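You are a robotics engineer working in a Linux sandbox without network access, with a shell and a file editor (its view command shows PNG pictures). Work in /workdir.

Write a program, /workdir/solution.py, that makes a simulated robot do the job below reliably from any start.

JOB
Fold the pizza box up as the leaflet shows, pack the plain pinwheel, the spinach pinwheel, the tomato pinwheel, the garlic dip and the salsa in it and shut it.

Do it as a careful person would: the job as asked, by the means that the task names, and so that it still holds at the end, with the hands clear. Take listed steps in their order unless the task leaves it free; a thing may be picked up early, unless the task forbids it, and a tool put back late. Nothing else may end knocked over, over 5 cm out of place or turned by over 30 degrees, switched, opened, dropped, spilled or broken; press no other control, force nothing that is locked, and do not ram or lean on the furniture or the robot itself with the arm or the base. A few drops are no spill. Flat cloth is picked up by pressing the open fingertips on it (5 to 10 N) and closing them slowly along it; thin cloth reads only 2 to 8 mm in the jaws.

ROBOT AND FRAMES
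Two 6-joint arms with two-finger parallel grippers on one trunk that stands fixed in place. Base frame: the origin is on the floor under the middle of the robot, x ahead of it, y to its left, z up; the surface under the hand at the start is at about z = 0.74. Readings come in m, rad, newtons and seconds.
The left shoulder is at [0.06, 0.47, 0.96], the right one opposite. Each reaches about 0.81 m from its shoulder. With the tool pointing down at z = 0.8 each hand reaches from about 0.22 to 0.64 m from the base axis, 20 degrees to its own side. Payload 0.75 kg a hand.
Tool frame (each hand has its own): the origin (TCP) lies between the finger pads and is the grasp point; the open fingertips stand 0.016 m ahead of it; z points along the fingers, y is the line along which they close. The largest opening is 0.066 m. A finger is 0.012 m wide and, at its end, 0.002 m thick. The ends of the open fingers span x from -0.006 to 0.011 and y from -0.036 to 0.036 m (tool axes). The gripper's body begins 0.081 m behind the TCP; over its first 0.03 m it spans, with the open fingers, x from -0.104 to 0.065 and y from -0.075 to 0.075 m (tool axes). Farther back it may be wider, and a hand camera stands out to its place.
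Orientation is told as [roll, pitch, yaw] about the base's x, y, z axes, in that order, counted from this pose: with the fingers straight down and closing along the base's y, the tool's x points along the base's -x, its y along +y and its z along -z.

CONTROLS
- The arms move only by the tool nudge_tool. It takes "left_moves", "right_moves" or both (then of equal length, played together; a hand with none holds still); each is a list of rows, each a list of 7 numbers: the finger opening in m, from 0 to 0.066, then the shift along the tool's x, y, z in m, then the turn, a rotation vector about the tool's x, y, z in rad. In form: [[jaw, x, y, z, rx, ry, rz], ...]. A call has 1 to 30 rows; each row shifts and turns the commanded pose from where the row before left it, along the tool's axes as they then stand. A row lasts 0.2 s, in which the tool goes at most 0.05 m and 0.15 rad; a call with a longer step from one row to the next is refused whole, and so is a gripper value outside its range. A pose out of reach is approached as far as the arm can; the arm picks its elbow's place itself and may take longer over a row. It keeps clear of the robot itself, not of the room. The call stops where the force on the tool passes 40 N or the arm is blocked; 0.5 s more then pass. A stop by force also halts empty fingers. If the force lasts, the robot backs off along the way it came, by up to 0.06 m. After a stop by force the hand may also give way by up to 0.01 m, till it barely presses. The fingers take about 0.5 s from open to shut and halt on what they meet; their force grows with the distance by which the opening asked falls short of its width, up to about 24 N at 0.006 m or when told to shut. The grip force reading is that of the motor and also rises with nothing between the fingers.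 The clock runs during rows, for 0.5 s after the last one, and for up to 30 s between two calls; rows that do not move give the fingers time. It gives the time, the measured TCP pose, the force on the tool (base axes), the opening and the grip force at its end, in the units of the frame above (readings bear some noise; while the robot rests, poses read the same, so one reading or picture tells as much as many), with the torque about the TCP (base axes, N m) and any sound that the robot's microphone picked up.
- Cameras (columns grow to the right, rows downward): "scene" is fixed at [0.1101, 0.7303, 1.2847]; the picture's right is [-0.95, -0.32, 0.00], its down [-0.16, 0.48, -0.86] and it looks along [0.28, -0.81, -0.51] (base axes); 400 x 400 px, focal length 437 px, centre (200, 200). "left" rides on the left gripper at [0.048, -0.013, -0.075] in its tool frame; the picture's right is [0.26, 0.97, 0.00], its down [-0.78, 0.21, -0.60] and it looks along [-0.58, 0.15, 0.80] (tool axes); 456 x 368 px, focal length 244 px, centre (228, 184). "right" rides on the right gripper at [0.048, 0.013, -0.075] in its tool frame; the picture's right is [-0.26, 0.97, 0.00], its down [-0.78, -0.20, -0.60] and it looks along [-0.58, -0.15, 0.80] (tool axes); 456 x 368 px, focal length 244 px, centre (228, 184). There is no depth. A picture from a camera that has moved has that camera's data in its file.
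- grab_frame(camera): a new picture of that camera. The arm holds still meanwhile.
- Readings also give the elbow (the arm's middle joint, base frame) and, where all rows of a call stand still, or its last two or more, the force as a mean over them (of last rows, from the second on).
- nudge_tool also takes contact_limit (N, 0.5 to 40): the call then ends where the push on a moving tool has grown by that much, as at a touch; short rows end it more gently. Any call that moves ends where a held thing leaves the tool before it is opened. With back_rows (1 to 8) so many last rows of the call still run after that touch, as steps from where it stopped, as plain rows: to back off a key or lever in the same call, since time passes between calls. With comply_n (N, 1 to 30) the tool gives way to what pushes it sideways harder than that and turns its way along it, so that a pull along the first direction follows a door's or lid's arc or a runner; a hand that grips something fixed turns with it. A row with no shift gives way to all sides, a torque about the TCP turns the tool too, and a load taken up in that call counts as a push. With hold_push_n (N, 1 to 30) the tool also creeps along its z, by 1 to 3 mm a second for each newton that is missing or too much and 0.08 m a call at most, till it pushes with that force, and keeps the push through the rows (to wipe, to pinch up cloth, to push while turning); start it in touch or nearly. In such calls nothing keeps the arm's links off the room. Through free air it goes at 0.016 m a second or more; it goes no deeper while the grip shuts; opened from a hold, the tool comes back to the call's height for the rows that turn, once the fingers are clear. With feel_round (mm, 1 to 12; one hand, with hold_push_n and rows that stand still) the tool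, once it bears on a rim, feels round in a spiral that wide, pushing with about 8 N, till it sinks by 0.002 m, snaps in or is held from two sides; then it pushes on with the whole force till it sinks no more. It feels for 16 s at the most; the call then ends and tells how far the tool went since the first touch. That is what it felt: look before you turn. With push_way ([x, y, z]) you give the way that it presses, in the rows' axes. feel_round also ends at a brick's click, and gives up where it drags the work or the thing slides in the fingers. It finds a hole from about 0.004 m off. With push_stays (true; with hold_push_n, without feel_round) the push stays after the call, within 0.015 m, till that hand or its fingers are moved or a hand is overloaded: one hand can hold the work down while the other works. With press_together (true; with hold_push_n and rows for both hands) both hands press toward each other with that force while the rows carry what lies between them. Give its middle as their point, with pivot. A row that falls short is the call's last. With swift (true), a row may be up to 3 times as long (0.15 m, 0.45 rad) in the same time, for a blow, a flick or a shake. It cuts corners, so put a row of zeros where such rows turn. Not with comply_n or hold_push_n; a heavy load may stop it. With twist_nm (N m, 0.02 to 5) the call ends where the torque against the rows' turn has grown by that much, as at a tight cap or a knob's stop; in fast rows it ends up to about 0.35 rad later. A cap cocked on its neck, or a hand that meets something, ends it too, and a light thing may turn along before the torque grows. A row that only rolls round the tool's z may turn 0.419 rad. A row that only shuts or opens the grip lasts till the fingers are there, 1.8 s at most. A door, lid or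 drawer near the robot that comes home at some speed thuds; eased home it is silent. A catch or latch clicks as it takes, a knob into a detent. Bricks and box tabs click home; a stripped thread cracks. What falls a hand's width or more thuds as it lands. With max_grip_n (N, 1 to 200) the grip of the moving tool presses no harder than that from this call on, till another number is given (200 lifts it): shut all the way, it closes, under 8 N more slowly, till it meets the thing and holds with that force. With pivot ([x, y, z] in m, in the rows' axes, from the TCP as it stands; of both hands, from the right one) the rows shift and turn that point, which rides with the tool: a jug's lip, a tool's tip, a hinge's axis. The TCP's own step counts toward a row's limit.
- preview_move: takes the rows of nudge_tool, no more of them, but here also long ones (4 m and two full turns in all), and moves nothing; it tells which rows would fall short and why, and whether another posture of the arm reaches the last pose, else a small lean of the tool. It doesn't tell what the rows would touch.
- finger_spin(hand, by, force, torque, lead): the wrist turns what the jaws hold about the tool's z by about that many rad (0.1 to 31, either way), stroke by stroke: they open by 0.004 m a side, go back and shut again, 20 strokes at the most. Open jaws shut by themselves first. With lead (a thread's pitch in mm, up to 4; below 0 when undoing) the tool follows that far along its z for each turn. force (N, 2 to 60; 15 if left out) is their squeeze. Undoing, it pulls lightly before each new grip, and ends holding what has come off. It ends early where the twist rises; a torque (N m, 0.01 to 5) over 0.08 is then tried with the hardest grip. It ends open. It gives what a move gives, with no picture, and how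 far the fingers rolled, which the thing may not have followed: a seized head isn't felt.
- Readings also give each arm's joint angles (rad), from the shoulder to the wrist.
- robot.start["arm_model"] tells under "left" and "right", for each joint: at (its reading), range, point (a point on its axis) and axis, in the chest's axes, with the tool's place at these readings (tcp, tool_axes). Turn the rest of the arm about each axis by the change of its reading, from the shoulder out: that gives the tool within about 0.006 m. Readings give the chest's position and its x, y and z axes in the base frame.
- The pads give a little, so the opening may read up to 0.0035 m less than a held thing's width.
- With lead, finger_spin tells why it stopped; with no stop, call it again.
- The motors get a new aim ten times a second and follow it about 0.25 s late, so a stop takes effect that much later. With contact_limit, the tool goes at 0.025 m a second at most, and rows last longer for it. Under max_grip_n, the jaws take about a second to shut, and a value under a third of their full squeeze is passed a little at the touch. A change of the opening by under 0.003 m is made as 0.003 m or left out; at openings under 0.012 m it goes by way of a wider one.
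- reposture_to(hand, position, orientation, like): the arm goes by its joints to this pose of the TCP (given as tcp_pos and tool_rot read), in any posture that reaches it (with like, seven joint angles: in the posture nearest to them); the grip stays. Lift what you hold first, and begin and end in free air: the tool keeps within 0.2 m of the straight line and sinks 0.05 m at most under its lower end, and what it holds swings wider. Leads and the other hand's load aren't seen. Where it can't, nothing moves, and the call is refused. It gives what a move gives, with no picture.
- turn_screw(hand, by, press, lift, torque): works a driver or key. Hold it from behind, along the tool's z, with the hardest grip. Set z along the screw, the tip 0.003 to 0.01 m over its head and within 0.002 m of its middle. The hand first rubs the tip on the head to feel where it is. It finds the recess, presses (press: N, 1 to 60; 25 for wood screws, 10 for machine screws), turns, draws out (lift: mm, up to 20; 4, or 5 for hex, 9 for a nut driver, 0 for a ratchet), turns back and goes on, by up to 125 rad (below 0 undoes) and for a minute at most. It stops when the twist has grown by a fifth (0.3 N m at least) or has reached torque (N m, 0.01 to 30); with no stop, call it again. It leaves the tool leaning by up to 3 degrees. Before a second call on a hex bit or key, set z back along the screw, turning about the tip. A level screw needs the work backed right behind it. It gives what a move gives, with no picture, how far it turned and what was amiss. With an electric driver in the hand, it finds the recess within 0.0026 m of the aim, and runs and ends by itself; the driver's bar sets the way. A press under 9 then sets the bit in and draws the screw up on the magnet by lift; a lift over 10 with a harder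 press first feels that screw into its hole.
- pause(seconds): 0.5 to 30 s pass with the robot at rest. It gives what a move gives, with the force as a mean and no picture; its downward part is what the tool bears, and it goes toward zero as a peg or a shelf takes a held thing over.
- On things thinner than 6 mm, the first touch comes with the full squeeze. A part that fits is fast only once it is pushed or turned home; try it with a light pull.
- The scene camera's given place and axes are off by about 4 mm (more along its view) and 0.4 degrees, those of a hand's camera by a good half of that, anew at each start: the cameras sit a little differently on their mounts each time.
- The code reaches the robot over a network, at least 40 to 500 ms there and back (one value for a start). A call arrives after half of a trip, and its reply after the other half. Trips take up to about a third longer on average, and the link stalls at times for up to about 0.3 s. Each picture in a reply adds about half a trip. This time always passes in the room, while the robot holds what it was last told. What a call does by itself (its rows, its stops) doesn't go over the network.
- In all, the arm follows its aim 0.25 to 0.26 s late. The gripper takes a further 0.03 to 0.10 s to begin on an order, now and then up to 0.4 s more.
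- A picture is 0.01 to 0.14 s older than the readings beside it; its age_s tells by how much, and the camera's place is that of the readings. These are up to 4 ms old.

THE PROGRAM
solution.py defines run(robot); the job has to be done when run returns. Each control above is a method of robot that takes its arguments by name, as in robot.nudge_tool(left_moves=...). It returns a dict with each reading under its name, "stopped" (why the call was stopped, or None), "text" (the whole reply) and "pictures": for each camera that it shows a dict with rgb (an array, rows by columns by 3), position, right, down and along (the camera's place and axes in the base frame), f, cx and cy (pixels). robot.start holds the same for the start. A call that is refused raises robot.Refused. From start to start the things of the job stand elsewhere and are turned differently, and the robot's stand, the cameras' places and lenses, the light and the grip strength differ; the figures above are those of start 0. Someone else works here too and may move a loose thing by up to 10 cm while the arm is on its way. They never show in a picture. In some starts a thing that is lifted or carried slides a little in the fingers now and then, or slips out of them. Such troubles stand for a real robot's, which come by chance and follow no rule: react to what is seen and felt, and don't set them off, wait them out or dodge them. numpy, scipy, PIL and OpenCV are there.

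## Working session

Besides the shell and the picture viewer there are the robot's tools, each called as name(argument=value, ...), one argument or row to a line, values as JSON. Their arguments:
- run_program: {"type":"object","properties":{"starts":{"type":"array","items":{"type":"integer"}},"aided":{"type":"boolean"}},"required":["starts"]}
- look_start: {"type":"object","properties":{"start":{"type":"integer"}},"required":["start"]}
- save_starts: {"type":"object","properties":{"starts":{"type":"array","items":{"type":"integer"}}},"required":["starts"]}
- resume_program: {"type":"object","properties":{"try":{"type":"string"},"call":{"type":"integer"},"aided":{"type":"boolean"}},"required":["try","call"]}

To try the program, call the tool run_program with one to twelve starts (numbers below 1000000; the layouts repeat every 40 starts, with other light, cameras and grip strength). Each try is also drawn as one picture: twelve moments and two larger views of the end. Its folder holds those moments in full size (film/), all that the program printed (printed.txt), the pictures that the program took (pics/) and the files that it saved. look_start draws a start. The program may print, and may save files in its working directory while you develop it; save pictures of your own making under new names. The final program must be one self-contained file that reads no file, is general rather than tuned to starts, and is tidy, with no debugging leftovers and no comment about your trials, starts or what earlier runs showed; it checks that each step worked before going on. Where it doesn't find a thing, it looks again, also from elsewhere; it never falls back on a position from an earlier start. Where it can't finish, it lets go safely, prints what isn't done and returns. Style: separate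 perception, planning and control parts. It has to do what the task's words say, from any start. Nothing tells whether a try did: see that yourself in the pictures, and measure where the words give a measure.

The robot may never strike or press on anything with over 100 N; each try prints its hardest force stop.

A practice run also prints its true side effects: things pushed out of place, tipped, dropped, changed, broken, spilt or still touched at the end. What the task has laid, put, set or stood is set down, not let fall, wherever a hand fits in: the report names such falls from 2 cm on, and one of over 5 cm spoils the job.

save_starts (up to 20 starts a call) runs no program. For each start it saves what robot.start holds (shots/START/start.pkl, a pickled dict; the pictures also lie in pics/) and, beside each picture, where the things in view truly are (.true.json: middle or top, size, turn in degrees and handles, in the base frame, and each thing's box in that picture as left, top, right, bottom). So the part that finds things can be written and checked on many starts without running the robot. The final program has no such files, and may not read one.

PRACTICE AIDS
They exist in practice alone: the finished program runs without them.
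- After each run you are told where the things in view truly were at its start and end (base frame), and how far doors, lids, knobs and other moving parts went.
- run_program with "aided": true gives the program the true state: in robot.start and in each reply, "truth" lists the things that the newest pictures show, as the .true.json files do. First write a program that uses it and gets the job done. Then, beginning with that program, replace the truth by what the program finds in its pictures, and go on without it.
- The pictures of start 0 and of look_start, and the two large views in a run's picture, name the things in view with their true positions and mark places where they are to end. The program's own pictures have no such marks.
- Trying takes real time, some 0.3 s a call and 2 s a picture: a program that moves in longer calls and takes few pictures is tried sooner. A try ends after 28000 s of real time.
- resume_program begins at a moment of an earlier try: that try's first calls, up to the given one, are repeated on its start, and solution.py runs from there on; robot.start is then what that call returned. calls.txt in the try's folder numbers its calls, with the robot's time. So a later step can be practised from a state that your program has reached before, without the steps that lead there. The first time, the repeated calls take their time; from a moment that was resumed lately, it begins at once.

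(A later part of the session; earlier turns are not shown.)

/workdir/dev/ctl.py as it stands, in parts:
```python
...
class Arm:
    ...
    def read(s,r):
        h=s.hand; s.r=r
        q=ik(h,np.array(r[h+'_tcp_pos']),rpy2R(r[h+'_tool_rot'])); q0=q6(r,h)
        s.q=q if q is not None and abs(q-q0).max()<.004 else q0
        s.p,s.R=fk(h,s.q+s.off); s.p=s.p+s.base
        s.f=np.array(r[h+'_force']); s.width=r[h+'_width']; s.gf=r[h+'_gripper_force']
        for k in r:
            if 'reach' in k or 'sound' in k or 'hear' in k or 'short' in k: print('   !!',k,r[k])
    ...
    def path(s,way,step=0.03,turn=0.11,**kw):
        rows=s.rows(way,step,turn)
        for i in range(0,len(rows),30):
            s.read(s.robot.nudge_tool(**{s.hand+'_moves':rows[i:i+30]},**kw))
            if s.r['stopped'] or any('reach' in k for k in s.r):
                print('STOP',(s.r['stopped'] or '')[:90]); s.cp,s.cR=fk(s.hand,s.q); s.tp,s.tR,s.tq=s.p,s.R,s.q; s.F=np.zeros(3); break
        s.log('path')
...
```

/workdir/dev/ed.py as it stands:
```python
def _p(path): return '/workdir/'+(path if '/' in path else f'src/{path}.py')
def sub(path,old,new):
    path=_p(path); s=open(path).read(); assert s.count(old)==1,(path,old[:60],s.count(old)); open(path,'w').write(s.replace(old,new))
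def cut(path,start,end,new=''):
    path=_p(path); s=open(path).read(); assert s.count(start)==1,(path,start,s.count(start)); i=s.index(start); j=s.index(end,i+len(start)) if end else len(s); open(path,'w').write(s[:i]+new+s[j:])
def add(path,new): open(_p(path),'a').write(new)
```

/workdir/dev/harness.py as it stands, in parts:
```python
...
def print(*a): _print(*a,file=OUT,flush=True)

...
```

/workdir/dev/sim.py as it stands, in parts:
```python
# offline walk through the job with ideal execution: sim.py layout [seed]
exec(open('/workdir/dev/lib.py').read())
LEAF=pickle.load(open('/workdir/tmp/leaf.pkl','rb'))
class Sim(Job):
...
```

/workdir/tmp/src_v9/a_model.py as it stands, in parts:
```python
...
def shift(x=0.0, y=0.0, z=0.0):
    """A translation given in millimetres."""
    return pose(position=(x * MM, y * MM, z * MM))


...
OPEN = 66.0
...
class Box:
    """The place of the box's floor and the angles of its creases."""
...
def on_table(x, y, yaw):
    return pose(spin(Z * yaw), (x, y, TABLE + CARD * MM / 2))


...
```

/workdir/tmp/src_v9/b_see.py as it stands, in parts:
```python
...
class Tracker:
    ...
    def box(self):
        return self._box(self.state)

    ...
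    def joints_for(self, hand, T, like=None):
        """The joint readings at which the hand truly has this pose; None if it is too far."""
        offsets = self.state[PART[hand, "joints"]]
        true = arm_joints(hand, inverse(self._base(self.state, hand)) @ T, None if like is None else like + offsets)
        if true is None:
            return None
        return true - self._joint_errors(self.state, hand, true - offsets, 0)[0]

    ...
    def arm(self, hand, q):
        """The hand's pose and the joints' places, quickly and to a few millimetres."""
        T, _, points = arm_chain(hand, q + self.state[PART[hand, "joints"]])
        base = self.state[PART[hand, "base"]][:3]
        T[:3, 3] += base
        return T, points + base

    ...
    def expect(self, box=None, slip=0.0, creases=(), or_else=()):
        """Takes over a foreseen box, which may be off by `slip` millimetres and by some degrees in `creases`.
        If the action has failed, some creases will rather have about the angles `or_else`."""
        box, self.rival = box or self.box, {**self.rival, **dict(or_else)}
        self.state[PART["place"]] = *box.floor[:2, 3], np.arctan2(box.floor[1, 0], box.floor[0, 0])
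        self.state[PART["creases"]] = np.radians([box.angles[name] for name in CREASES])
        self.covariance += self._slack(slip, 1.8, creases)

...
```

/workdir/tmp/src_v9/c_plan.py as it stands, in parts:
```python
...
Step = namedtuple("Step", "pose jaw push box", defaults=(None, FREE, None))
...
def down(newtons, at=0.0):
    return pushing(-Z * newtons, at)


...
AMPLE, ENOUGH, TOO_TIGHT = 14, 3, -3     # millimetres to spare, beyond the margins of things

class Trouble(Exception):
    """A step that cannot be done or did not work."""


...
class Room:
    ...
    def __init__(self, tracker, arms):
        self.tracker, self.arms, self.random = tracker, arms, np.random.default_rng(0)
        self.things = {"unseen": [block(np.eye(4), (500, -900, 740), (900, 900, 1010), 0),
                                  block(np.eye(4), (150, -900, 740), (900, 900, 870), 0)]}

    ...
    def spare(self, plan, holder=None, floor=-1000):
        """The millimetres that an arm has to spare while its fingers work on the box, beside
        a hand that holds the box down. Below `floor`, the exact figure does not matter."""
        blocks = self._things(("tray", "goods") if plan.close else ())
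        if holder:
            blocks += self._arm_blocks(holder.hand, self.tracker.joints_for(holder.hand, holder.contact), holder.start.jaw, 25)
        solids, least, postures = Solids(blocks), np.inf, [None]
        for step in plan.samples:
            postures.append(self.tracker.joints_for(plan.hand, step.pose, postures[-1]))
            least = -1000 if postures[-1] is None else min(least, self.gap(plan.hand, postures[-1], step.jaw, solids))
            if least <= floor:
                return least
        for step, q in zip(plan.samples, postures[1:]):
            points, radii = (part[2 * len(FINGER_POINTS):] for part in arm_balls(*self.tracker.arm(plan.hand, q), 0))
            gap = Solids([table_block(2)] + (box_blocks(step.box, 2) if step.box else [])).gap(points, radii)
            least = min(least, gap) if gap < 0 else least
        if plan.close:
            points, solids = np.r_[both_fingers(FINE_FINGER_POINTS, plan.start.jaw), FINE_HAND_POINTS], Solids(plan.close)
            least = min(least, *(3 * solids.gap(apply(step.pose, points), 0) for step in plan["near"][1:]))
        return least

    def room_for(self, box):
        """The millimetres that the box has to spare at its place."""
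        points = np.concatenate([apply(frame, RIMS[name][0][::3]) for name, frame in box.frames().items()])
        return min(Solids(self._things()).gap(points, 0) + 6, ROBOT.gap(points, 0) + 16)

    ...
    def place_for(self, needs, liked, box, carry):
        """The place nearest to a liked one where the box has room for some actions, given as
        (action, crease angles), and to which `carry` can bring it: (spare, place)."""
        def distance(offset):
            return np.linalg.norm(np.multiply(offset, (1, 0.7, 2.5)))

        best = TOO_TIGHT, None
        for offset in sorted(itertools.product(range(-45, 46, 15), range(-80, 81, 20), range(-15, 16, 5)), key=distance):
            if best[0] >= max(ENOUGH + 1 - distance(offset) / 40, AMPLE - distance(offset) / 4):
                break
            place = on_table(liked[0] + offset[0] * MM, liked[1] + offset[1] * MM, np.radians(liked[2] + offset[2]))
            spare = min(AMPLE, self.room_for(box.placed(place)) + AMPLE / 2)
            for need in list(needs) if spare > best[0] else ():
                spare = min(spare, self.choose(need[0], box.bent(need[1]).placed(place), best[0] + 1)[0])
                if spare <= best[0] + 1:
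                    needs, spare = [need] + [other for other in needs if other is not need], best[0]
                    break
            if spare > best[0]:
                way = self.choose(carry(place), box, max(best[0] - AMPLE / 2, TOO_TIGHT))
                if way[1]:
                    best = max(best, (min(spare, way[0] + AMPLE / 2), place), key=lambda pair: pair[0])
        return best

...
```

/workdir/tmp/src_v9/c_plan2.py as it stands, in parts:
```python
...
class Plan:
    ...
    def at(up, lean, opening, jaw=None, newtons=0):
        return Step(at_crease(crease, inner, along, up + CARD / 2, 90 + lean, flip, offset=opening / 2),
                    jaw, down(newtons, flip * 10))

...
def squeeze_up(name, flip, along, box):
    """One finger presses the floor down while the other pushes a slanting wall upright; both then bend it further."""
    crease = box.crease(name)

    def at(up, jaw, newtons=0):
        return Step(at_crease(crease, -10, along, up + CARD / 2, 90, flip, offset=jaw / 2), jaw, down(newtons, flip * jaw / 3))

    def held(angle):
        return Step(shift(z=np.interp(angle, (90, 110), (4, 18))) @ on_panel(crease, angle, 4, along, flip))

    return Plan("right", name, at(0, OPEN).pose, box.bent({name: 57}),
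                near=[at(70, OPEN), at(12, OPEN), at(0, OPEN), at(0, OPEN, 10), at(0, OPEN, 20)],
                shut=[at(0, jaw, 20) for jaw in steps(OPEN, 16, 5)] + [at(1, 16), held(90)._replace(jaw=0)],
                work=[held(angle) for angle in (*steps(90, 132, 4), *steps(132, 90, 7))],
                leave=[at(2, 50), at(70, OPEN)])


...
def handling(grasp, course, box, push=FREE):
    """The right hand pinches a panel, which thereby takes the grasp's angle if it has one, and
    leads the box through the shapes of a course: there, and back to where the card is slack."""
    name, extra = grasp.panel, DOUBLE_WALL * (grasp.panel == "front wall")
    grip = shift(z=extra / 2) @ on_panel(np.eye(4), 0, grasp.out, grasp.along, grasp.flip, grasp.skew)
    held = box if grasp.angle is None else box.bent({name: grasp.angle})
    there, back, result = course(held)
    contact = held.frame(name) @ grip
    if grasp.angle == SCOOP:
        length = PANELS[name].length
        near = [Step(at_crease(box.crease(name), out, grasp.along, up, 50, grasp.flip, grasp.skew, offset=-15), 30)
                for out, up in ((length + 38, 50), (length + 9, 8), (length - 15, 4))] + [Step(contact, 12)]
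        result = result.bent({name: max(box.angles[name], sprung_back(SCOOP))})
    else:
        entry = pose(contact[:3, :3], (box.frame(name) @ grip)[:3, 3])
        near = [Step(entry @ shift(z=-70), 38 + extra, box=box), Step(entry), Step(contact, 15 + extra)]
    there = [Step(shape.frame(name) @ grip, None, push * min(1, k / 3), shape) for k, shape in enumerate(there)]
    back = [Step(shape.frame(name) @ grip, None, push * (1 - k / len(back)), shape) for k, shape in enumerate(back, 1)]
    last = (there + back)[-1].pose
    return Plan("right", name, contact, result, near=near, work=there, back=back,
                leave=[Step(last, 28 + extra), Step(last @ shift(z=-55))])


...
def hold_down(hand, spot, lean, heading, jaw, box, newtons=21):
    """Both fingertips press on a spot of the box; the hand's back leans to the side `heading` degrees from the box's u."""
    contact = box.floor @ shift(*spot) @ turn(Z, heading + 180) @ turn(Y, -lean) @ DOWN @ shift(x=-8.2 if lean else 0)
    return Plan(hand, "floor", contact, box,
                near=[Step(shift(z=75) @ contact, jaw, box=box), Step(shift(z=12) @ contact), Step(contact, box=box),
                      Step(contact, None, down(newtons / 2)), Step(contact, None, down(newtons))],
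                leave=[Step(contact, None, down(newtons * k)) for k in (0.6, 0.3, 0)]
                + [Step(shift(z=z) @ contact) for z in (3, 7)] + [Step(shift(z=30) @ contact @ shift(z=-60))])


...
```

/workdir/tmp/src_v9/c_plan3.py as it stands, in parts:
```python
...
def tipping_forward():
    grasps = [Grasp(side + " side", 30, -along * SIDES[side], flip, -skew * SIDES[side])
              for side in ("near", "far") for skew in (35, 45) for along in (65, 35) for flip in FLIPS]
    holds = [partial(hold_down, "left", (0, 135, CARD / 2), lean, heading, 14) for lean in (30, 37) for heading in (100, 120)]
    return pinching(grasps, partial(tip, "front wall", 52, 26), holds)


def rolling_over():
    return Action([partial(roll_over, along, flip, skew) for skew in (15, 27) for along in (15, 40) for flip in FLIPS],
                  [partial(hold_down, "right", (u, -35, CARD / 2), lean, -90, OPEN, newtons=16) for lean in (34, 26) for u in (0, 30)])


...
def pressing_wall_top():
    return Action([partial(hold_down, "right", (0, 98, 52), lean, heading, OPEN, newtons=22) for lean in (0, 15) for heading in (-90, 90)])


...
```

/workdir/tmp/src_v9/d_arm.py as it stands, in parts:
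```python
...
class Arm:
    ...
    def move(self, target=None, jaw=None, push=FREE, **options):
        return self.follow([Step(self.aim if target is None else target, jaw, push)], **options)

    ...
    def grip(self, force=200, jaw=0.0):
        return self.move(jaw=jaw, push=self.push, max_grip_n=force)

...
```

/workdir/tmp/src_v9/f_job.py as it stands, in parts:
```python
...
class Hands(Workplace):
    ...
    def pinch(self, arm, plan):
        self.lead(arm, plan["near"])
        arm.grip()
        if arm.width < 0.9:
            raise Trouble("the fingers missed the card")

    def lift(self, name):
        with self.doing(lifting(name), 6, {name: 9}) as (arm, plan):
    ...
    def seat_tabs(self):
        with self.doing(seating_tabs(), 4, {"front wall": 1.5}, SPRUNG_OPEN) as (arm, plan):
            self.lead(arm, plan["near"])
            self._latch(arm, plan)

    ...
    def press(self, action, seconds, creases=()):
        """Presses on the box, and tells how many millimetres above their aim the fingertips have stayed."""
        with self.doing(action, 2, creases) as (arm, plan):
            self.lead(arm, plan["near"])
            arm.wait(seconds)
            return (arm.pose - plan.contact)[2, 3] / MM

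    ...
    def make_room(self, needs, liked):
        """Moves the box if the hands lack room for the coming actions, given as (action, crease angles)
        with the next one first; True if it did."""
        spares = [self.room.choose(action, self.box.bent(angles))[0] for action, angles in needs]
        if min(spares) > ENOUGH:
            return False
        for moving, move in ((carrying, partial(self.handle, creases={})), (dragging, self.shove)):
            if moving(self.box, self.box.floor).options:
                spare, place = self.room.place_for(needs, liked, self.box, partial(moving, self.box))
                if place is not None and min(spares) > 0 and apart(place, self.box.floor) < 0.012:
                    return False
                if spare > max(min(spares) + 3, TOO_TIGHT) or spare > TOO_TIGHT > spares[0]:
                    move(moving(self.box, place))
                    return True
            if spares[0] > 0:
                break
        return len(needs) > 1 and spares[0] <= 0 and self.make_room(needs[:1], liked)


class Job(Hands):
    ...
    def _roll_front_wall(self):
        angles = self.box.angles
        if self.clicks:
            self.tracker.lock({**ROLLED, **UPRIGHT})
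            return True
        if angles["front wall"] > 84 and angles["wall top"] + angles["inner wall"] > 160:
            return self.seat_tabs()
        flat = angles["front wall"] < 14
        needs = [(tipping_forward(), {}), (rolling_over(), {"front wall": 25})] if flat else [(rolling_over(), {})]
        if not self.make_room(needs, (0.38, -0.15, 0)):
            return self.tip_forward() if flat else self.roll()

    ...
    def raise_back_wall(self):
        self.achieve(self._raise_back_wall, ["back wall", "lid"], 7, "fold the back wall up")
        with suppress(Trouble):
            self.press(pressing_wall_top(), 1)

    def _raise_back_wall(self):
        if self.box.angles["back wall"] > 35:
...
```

```bash
cd /workdir && cat > /tmp/e3.py <<'E'
import sys; sys.path.insert(0,'/workdir/dev')
from ed import *
sub('c_plan2','near=[at(70, OPEN), at(12, OPEN), at(0, OPEN), at(0, OPEN, 10), at(0, OPEN, 20)],',
 'near=[at(up, OPEN) for up in (70, 14, 5, 0, 0)] + [at(0, OPEN, newtons) for newtons in (7, 14, 20)],')
sub('c_plan2','''Step(shift(z=12) @ contact), Step(contact, box=box),
                      Step(contact, None, down(newtons / 2)), Step(contact, None, down(newtons))],''',
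'''Step(shift(z=12) @ contact), Step(contact, box=box)]
                + [Step(contact, None, down(newtons * k)) for k in (0, 0.35, 0.7, 1)],''')
sub('c_plan2','((length + 38, 50), (length + 9, 8), (length - 15, 4))','((length + 38, 50), (length + 14, 5), (length + 9, 3), (length - 15, 2))')
sub('c_plan','''        self.tracker, self.arms, self.random = tracker, arms, np.random.default_rng(0)
''','''        self.tracker, self.arms, self.random, self.effort = tracker, arms, np.random.default_rng(0), 0
''')
sub('c_plan','''            postures.append(self.tracker.joints_for(plan.hand, step.pose, postures[-1]))
''','''            self.effort += 1
            postures.append(self.tracker.joints_for(plan.hand, step.pose, postures[-1]))
''')
sub('c_plan','''        best = TOO_TIGHT, None
''','''        best, self.effort = (TOO_TIGHT, None), 0
''')
sub('c_plan','''            if best[0] >= max(ENOUGH + 1 - distance(offset) / 40, AMPLE - distance(offset) / 4):''',
'''            if self.effort > MOST_EFFORT or best[0] >= max(ENOUGH + 1 - distance(offset) / 40, AMPLE - distance(offset) / 4):''')
sub('c_plan','''

class Trouble(''','''MOST_EFFORT = 15000                      # postures to try in one search for a place


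class Trouble(''')
sub('f_job','''        arm.grip()
        if arm.width > 11:
            raise Trouble("the inner wall does not go home")
        for force in (8, 11, 6):
''','''        for newtons in (5, 9, 12):
            arm.grip()
            if arm.width < 11:
                break
            arm.move(push=down(newtons))
        else:
            raise Trouble("the inner wall does not go home")
        for force in (8, 11, 11):
''')
sub('f_job','''            return self.seat_tabs()
''','''            self.press(pressing_wall_top(), 1)
            return None if self.clicks else self.seat_tabs()
''')
sub('c_plan3','newtons=22) for lean in (0, 15)','newtons=25) for lean in (0, 15)')
sub('f_job','''        if min(spares) > ENOUGH:
            return False
''','''        if min(spares) > ENOUGH and self.room.room_for(self.box) > 0:
            return False
        spares.append(ENOUGH if self.room.room_for(self.box) > 0 else 0)
''')
E
python3 /tmp/e3.py; sed -n '/def make_room/,/^class Job/p' src/f_job.py; cat > /tmp/t.py <<'E'
import sys; sys.argv=['x']
exec(open('/workdir/dev/sim.py').read().split("def one")[0])
W=Sim(18); B=Box(on_table(.38,-.21,0),{**W.box.angles,'far side':84,'near side':84,'far front ear':82,'near front ear':82}); W.tracker.expect(B)
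t=time.time(); r=W.room.place_for([(tipping_forward(), {}), (rolling_over(), {"front wall": 25})],(0.38,-0.15,0),B,partial(carrying,B)); print(r[0],W.room.effort,time.time()-t)
E
python3 /tmp/t.py
```

```text
    def make_room(self, needs, liked):
        """Moves the box if the hands lack room for the coming actions, given as (action, crease angles)
        with the next one first; True if it did."""
        spares = [self.room.choose(action, self.box.bent(angles))[0] for action, angles in needs]
        if min(spares) > ENOUGH and self.room.room_for(self.box) > 0:
            return False
        spares.append(ENOUGH if self.room.room_for(self.box) > 0 else 0)
        for moving, move in ((carrying, partial(self.handle, creases={})), (dragging, self.shove)):
            if moving(self.box, self.box.floor).options:
                spare, place = self.room.place_for(needs, liked, self.box, partial(moving, self.box))
                if place is not None and min(spares) > 0 and apart(place, self.box.floor) < 0.012:
                    return False
                if spare > max(min(spares) + 3, TOO_TIGHT) or spare > TOO_TIGHT > spares[0]:
                    move(moving(self.box, place))
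                    return True
            if spares[0] > 0:
                break
        return len(needs) > 1 and spares[0] <= 0 and self.make_room(needs[:1], liked)


class Job(Hands):
-3 15031 23.81346607208252
```

```bash
cd /workdir && ls && wc -l src/*.py && ls runs | tail -20
```

```text
__pycache__
dev
pics
runs
shots
solution.py
src
start0
tmp
   244 src/a_model.py
   624 src/b_see.py
   299 src/c_plan.py
   269 src/c_plan2.py
   145 src/c_plan3.py
   193 src/d_arm.py
   178 src/e_work.py
   444 src/f_job.py
  2396 total
064_start45
064_start56
064_start6
064_start8
064_start9
065_start8
066_start8
067_start8
068_start11
068_start12
068_start14
068_start17
068_start43
068_start44
068_start46
068_start48
068_start50
068_start53
068_start58
068_start59
```

```bash
cd /workdir && cat src/f_job.py
```

```text
# ======================================================================================
# THE JOB
# ======================================================================================

GENTLE_GRIP = 4                  # newtons, well under what dents food
PACKING_PLACE = 0.375, -0.1, 0   # where both hands reach the box best once its walls stand
SPRUNG_OPEN = {"front wall": 53, "wall top": 50, "inner wall": 45}
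STANDING = 76                    # degrees from which a wing or the flap finds its way into the box


class Hands(Workplace):
    """Carries out actions on the box."""

    holding = None

    def approach(self, option, hand):
        """Brings a hand to the start of its moves, and returns them as planned after a last look from there."""
        arm = self.arms[hand]
        for attempt in range(3):
            plan = option(self.box)
            misses = self.tracker.misses(hand, plan.contact, plan.panel)
            if self.tracker.doubt(misses) > 2.5:
                self.study(arm, [plan.contact], misses, 1.5, tries=2)
                plan = option(self.box)
            self.go(arm, plan.start.pose, plan.start.jaw)
            if self.box_is_elsewhere(arm):
                raise Trouble("the box is not where it was")
            fresh = option(self.box)
            sure = self.tracker.doubt(misses) < 2.5 + attempt
            if sure and np.linalg.norm((fresh.contact - plan.contact)[:3, 3]) < 0.012:
                return fresh
        raise Trouble("the box does not keep its place")

    @contextmanager
    def doing(self, action, slip, creases, or_else=()):
        """Gets the hands ready for an action, and afterwards frees them and takes over its expected result."""
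        spare, option, hold = self.room.choose(action, self.box)
        if spare < TOO_TIGHT:
            raise Trouble("there is no room for the hands")
        arm = self.arms[option(self.box).hand]
        other = self.arms[OTHER[arm.hand]]
        self.park(arm if hold else other)
        try:
            if hold:
                self.holding = self.approach(hold, other.hand)
                self.lead(other, self.holding["near"])
                other.relent()
            plan = self.approach(option, arm.hand)
            try:
                yield arm, plan
                self.lead(arm, plan["leave"], max_grip_n=200)
            except Trouble:
                slip = max(slip, 15)
                self.back_off(arm)
                raise
            finally:
                unchanged = {name: angle for name, angle in self.box.angles.items() if abs(plan.result.angles[name] - angle) > 22}
                self.tracker.expect(plan.result, slip, creases, or_else or unchanged)
        finally:
            self.end_hold()

    def end_hold(self):
        holding, self.holding = self.holding, None
        if holding:
            self.arms[holding.hand].follow(holding["leave"])

    @staticmethod
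    def lead(arm, way, **options):
        if not arm.follow(way, **options):
            raise Trouble(f"the {arm.hand} hand was stopped")

    def back_off(self, arm):
        arm.move(jaw=max(arm.width + 14, 24), max_grip_n=200)
        arm.move(arm.aim @ shift(z=-50))

    def pinch(self, arm, plan):
        self.lead(arm, plan["near"])
        arm.grip()
        if arm.width < 0.9:
            raise Trouble("the fingers missed the card")

    def lift(self, name):
        with self.doing(lifting(name), 6, {name: 9}) as (arm, plan):
            self.lead(arm, plan["near"])
            arm.settle(1.2 if self.box.angles[name] < 5 else 3)
            self.lead(arm, plan["press"])
            self.lead(arm, plan["shut"], max_grip_n=5 if "ear" in name else 8)
            self.lead(arm, plan["work"])

    def squeeze(self, name):
        with self.doing(squeezing(name), 8, {name: 10, name.replace("side", "back ear"): 6}) as (arm, plan):
            self.lead(arm, plan["near"])
            self.lead(arm, plan["shut"], max_grip_n=200)
            arm.grip()
            self.lead(arm, plan["work"])

    def handle(self, action, creases, seconds=0.0, slip=9, or_else=()):
        with self.doing(action, slip, creases, or_else) as (arm, plan):
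            self.pinch(arm, plan)
            self.lead(arm, plan["work"])
            if seconds:
                arm.wait(seconds)
            self.lead(arm, plan["back"])

    def tip_forward(self):
        with self.doing(tipping_forward(), 8, {"front wall": 8, "wall top": 2, "inner wall": 2}) as (arm, plan):
            self.pinch(arm, plan)
            self.lead(arm, plan["work"])
            arm.wait(10)
            half = len(plan["back"]) // 2
            self.lead(arm, plan["back"][:half])
            self.end_hold()
            self.lead(arm, plan["back"][half:])

    def roll(self):
        with self.doing(rolling_over(), 4, {"front wall": 1.5}, SPRUNG_OPEN) as (arm, plan):
            self.lead(arm, plan["near"])
            arm.insist(plan["work"], 6)
            if arm.insist(plan["press"], 14)[2] < -6:
                raise Trouble("the ears do not give way")
            arm.insist(plan["curl"], 5)
            for step in plan["sink"] + plan["shut"]:
                self.lead(arm, [step])
            self._latch(arm, plan)

    def seat_tabs(self):
        with self.doing(seating_tabs(), 4, {"front wall": 1.5}, SPRUNG_OPEN) as (arm, plan):
            self.lead(arm, plan["near"])
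            self._latch(arm, plan)

    def _latch(self, arm, plan):
        """A hard squeeze brings the tabs over their slots, and a light one draws them down till they click."""
        for newtons in (5, 9, 12):
            arm.grip()
            if arm.width < 11:
                break
            arm.move(push=down(newtons))
        else:
            raise Trouble("the inner wall does not go home")
        for force in (8, 11, 11):
            if self.clicks:
                break
            self.lead(arm, plan["regrip"], max_grip_n=200)
            arm.grip()
            arm.grip(force)
            for step in plan["draw"]:
                if not self.clicks and arm.pose[2, 3] > TABLE + 6 * MM:
                    self.lead(arm, [step])
            arm.move(arm.pose)

    def press(self, action, seconds, creases=()):
        """Presses on the box, and tells how many millimetres above their aim the fingertips have stayed."""
        with self.doing(action, 2, creases) as (arm, plan):
            self.lead(arm, plan["near"])
            arm.wait(seconds)
            return (arm.pose - plan.contact)[2, 3] / MM

    def push_lid(self):
        with self.doing(pushing_lid(), 5, {"back wall": 7, "lid": 6}) as (arm, plan):
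            self.lead(arm, plan["near"] + plan["work"])
            arm.wait(10)
            self.lead(arm, plan["back"])

    def push_lid_shut(self):
        """The lid is pushed over till it hovers above the front wall, the flap is tucked in, and the lid is pressed home."""
        with self.doing(pushing_lid(shut=True), 5, {"back wall": 3, "lid": 3, "flap": 3}, {"back wall": 80, "lid": 65}) as (arm, plan):
            self.lead(arm, plan["near"] + plan["work"])
            self.lead(self.left, self.holding["work"], pace=0.4)
            self.lead(arm, plan["enter"])
            self.lead(self.left, self.holding["ease"])
            self.lead(arm, plan["sink"])
            self.end_hold()
            self.lead(arm, plan["home"])
            arm.wait(5)

    def ferry(self, name):
        """Takes one of the goods to a free spot in the box and sets it down there."""
        arm = self.left
        taking, put = self._come_to(name)
        self.lead(arm, taking["near"][:-1])
        arm.settle(2)
        try:
            self.lead(arm, taking["near"][-1:], pace=0.5)
            arm.grip(GENTLE_GRIP)
            self._feel_for(name)
            self.lead(arm, taking["leave"], pace=0.6)
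            self._feel_for(name)
            self.go(arm, put(self.box).start.pose)
            self._feel_for(name)
            if self.box_is_elsewhere(arm):
                raise Trouble("the box is not where it was")
            putting = put(self.box)
            self.lead(arm, putting["near"], pace=0.5)
            self._feel_for(name)
        except Trouble:
            self._put_back(taking)
            raise
        self.goods[name] = apply(putting.contact, HELD * MM) * [1, 1, 0] + Z * (TABLE + CARD * MM)
        self._let_go(putting["leave"])

    def _come_to(self, name):
        """Brings the open hand up to one of the goods and sees that it is still there: (plan to take it, way to put it)."""
        for _ in range(5):
            foot, others = self.goods[name], [place for other, place in self.goods.items() if other != name]
            take, put = ferrying(self.room, foot, others, self.tray, self.box)
            self.go(self.left, take(foot, self.box).start.pose)
            if name not in self.spot(foot, 0.13):
                self.seek(name, foot)
            elif np.linalg.norm(self.goods[name] - foot) < 0.012:
                return take(self.goods[name], self.box), put
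        raise Trouble(f"the {name} does not keep its place")

    def _feel_for(self, name):
        self.left.loaded = 2 * RADIUS - 8 < self.left.width < 2 * RADIUS + 4
        if not self.left.loaded:
            raise Trouble(f"the {name} is not in the fingers")

    def _put_back(self, taking):
        arm = self.left
        if arm.loaded:
            with suppress(Trouble):
                self.go(arm, taking["leave"][0].pose)
            arm.move(shift(z=(taking.contact - arm.aim)[2, 3] / MM) @ arm.aim, pace=0.5)
        self._let_go([Step(arm.aim, 58), Step(shift(z=50) @ arm.aim)])

    def _let_go(self, way):
        self.left.loaded = False
        self.lead(self.left, way[:1] * 3)
        self.lead(self.left, way[1:], max_grip_n=200)

    def shove(self, action):
        with self.doing(action, 15, {}) as (arm, plan):
            self.lead(arm, plan["near"])
            self.lead(arm, plan["work"], pace=0.7)

    def make_room(self, needs, liked):
        """Moves the box if the hands lack room for the coming actions, given as (action, crease angles)
        with the next one first; True if it did."""
        spares = [self.room.choose(action, self.box.bent(angles))[0] for action, angles in needs]
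        if min(spares) > ENOUGH and self.room.room_for(self.box) > 0:
            return False
        spares.append(ENOUGH if self.room.room_for(self.box) > 0 else 0)
        for moving, move in ((carrying, partial(self.handle, creases={})), (dragging, self.shove)):
            if moving(self.box, self.box.floor).options:
                spare, place = self.room.place_for(needs, liked, self.box, partial(moving, self.box))
                if place is not None and min(spares) > 0 and apart(place, self.box.floor) < 0.012:
                    return False
                if spare > max(min(spares) + 3, TOO_TIGHT) or spare > TOO_TIGHT > spares[0]:
                    move(moving(self.box, place))
                    return True
            if spares[0] > 0:
                break
        return len(needs) > 1 and spares[0] <= 0 and self.make_room(needs[:1], liked)


class Job(Hands):
    """The leaflet's steps. Each looks at what the box is like and does the next thing, till its goal is seen to be met."""

    tried, in_order, lid_pressed = frozenset(), False, False

    def achieve(self, step, creases, tries, goal):
        for attempt in range(tries):
            try:
                if attempt and creases:
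                    self.check(self.right, creases)
                if step():
                    return
            except Trouble as trouble:
                print(f"{goal}: {trouble}; trying again")
        raise Trouble(f"could not {goal}")

    def raise_sides(self):
        def ease(side):
            ear = side + " back ear"
            return min(self.room.choose(lifting(ear), self.box)[0], self.room.choose(tilting(side), self.box.bent({ear: 20}))[0], 5)

        for side in sorted(SIDES, key=ease, reverse=True):
            self.achieve(partial(self._raise_side, side), [side + " side", side + " back ear"], 24, f"fold the {side} side up")

    def _raise_side(self, side):
        wall, ear = side + " side", side + " back ear"
        angle = self.box.angles[wall]
        if angle > 79:
            return True
        stages = [(lifting(ear), {}), (tilting(side), {ear: 20}), (lifting(wall), {wall: 20}),
                  (squeezing(wall), {wall: 32}), (overbending(wall), {wall: 62})]
        stage = 4 if angle > 48 else 3 if angle > 28 else 2 if angle > 12 else int(self.box.angles[ear] > 12)
        if self.make_room([(stages[stage][0], {})] + stages[stage + 1:], (0.37 - 0.02 * SIDES[side], -0.2, 0)):
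            return False
        if stage in (0, 2):
            self.lift(wall if stage else ear)
        elif stage == 1:
            self.handle(tilting(side), {wall: 8, ear: 5}, 8)
        elif stage == 3:
            self.squeeze(wall)
        else:
            self.handle(overbending(wall), {wall: 5, ear: 14, side + " front ear": 5}, 12)

    def turn_ears_in(self, end):
        for side in SIDES:
            self.achieve(partial(self._turn_ear_in, side, end), [f"{side} {end} ear"], 8, f"turn the {side} {end} ear in")

    def _turn_ear_in(self, side, end):
        ear = f"{side} {end} ear"
        if self.box.angles[ear] > 72:
            return True
        ears = [f"{side} {end} ear" for side in SIDES]
        liked = (0.36, -0.22, 0) if end == "front" else PACKING_PLACE
        if not self.make_room([(rolling(name), {}) for name in ears if self.box.angles[name] <= 72], liked):
            self.handle(rolling(ear), {ear: 6}, 10 if end == "front" else 4)

    def roll_front_wall(self):
        self.achieve(self._roll_front_wall, ["front wall", "inner wall"], 12, "roll the front wall over")

    def _roll_front_wall(self):
        angles = self.box.angles
        if self.clicks:
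            self.tracker.lock({**ROLLED, **UPRIGHT})
            return True
        if angles["front wall"] > 84 and angles["wall top"] + angles["inner wall"] > 160:
            self.press(pressing_wall_top(), 1)
            return None if self.clicks else self.seat_tabs()
        flat = angles["front wall"] < 14
        needs = [(tipping_forward(), {}), (rolling_over(), {"front wall": 25})] if flat else [(rolling_over(), {})]
        if not self.make_room(needs, (0.38, -0.15, 0)):
            return self.tip_forward() if flat else self.roll()

    def raise_lid_flaps(self):
        for name in ("far wing", "near wing", "flap"):
            self.achieve(partial(self._raise_lid_part, name), [name, "back wall", "lid"], 10, f"fold the {name} up")

    def _lid_needs(self, raised):
        angles, needs = self.box.angles, []
        for wing in (side + " wing" for side in SIDES):
            if angles[wing] < 45:
                needs += [(raising_wing(wing), raised), (overbending(wing), {**raised, wing: 60})]
            elif angles[wing] <= STANDING:
                needs += [(overbending(wing), raised)]
        wings_up = {**raised, "far wing": 84, "near wing": 84}
        return needs + [(raising_flap(), wings_up), (pushing_lid(), {**wings_up, "flap": 84})] + self._packing_needs()

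    @staticmethod
    def _packing_needs():
        opened = {"back wall": 41, "lid": 10, "flap": 84, "far wing": 84, "near wing": 84}
        return [(setting_down(SPOTS[0]), opened), (setting_down(SPOTS[-1]), opened), (pushing_lid(shut=True), opened)]

    def _lifts_lid(self, least):
        """If the lid slopes by less than some degrees, tips the box back to bend the back wall; True if it had to."""
        if self.box.angles["back wall"] + self.box.angles["lid"] > least:
            return False
        if not self.make_room([(tipping_back(), {})] + self._lid_needs({"back wall": 28, "lid": 0}), PACKING_PLACE):
            self.handle(tipping_back(), {"back wall": 10, "lid": 8}, 10)
        return True

    def _raise_lid_part(self, name):
        angle, untouched = self.box.angles[name], self.box.angles["far wing"] < 20
        if angle > STANDING:
            return True
        needs = self._lid_needs({})
        if not self._lifts_lid(21 if untouched else 12) and not self.make_room(needs, PACKING_PLACE):
            self.handle(needs[0][0], {name: 8, "back wall": 3, "lid": 3}, 1 if "wing" in name and angle < 45 else 10)

    def raise_back_wall(self):
        self.achieve(self._raise_back_wall, ["back wall", "lid"], 7, "fold the back wall up")
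        with suppress(Trouble):
            self.press(pressing_wall_top(), 1)

    def _raise_back_wall(self):
        if self.box.angles["back wall"] > 35:
            return True
        cramped = self.room.choose(pushing_lid(), self.box)[0] < TOO_TIGHT
        if not self._lifts_lid(20 if cramped else 8) and not self.make_room([(pushing_lid(), {})], PACKING_PLACE):
            self.push_lid()

    def pack(self):
        self.achieve(lambda: not self.make_room(self._packing_needs(), PACKING_PLACE), ["back wall"], 5, "make room for packing")
        self.park(self.right)
        self.achieve(self._pack_next, (), 20, "pack the five things")

    def _pack_next(self):
        if not self.in_order:
            with suppress(Trouble):
                self.find_tray(self.tray[:3, 3])
            self.spot(self.tray[:3, 3], 0.2)
        if not self.in_order and self.tried:
            self.find_box(self.left)
            self.look_at(self.left, self.box.floor[:3, 3], (0.22, 0.34))
            self.spot(self.box.floor[:3, 3], 0.2)
        waiting = [name for name in GOODS if not (name in self.tried and name in self.goods and self.in_box(self.goods[name]))]
        if not waiting:
            return True
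        name, self.in_order = waiting[0], False
        if name in self.tried or name not in self.goods:
            self.seek(name, self.goods.get(name, self.tray[:3, 3]))
        self.tried |= {name}
        self.ferry(name)
        self.seek(name, self.box.floor[:3, 3])
        self.in_order = True

    def shut(self):
        self.achieve(self._shut, ["back wall", "lid"], 10, "shut the lid")

    def _shut(self):
        slope, pressed, self.lid_pressed = self.box.angles["back wall"] + self.box.angles["lid"], self.lid_pressed, False
        if pressed and slope > 177:
            return True
        if slope > 168:
            self.lid_pressed = self.press(pressing_lid(), 10, {"back wall": 3, "lid": 4}) < 10
        elif not self.make_room([(pushing_lid(shut=True), {})], PACKING_PLACE):
            self.push_lid_shut()

    def clear_hands(self):
        for arm in (self.left, self.right):
            for _ in range(3):
                try:
                    self.park(arm)
                    break
                except Trouble:
                    with suppress(Trouble):
                        self.back_off(arm)
                        arm.move(shift(z=40) @ arm.aim)


def run(robot):
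    job = Job(robot)
    stages = [("find the blank and the tray", job.survey),
              ("fold the sides up", job.raise_sides),
              ("turn the front ears in", partial(job.turn_ears_in, "front")),
              ("roll the front wall over", job.roll_front_wall),
              ("turn the back ears in", partial(job.turn_ears_in, "back")),
              ("fold the lid's wings and flap up", job.raise_lid_flaps),
              ("fold the back wall up", job.raise_back_wall),
              ("pack the pinwheels and the dips", job.pack),
              ("shut the lid", job.shut)]
    try:
        while stages:
            stages[0][1]()
            print("Done:", stages.pop(0)[0])
    except Trouble as trouble:
        print(f"Stopped: {trouble}. Not done: {'; '.join(name for name, _ in stages)}.")
    finally:
        job.clear_hands()
```

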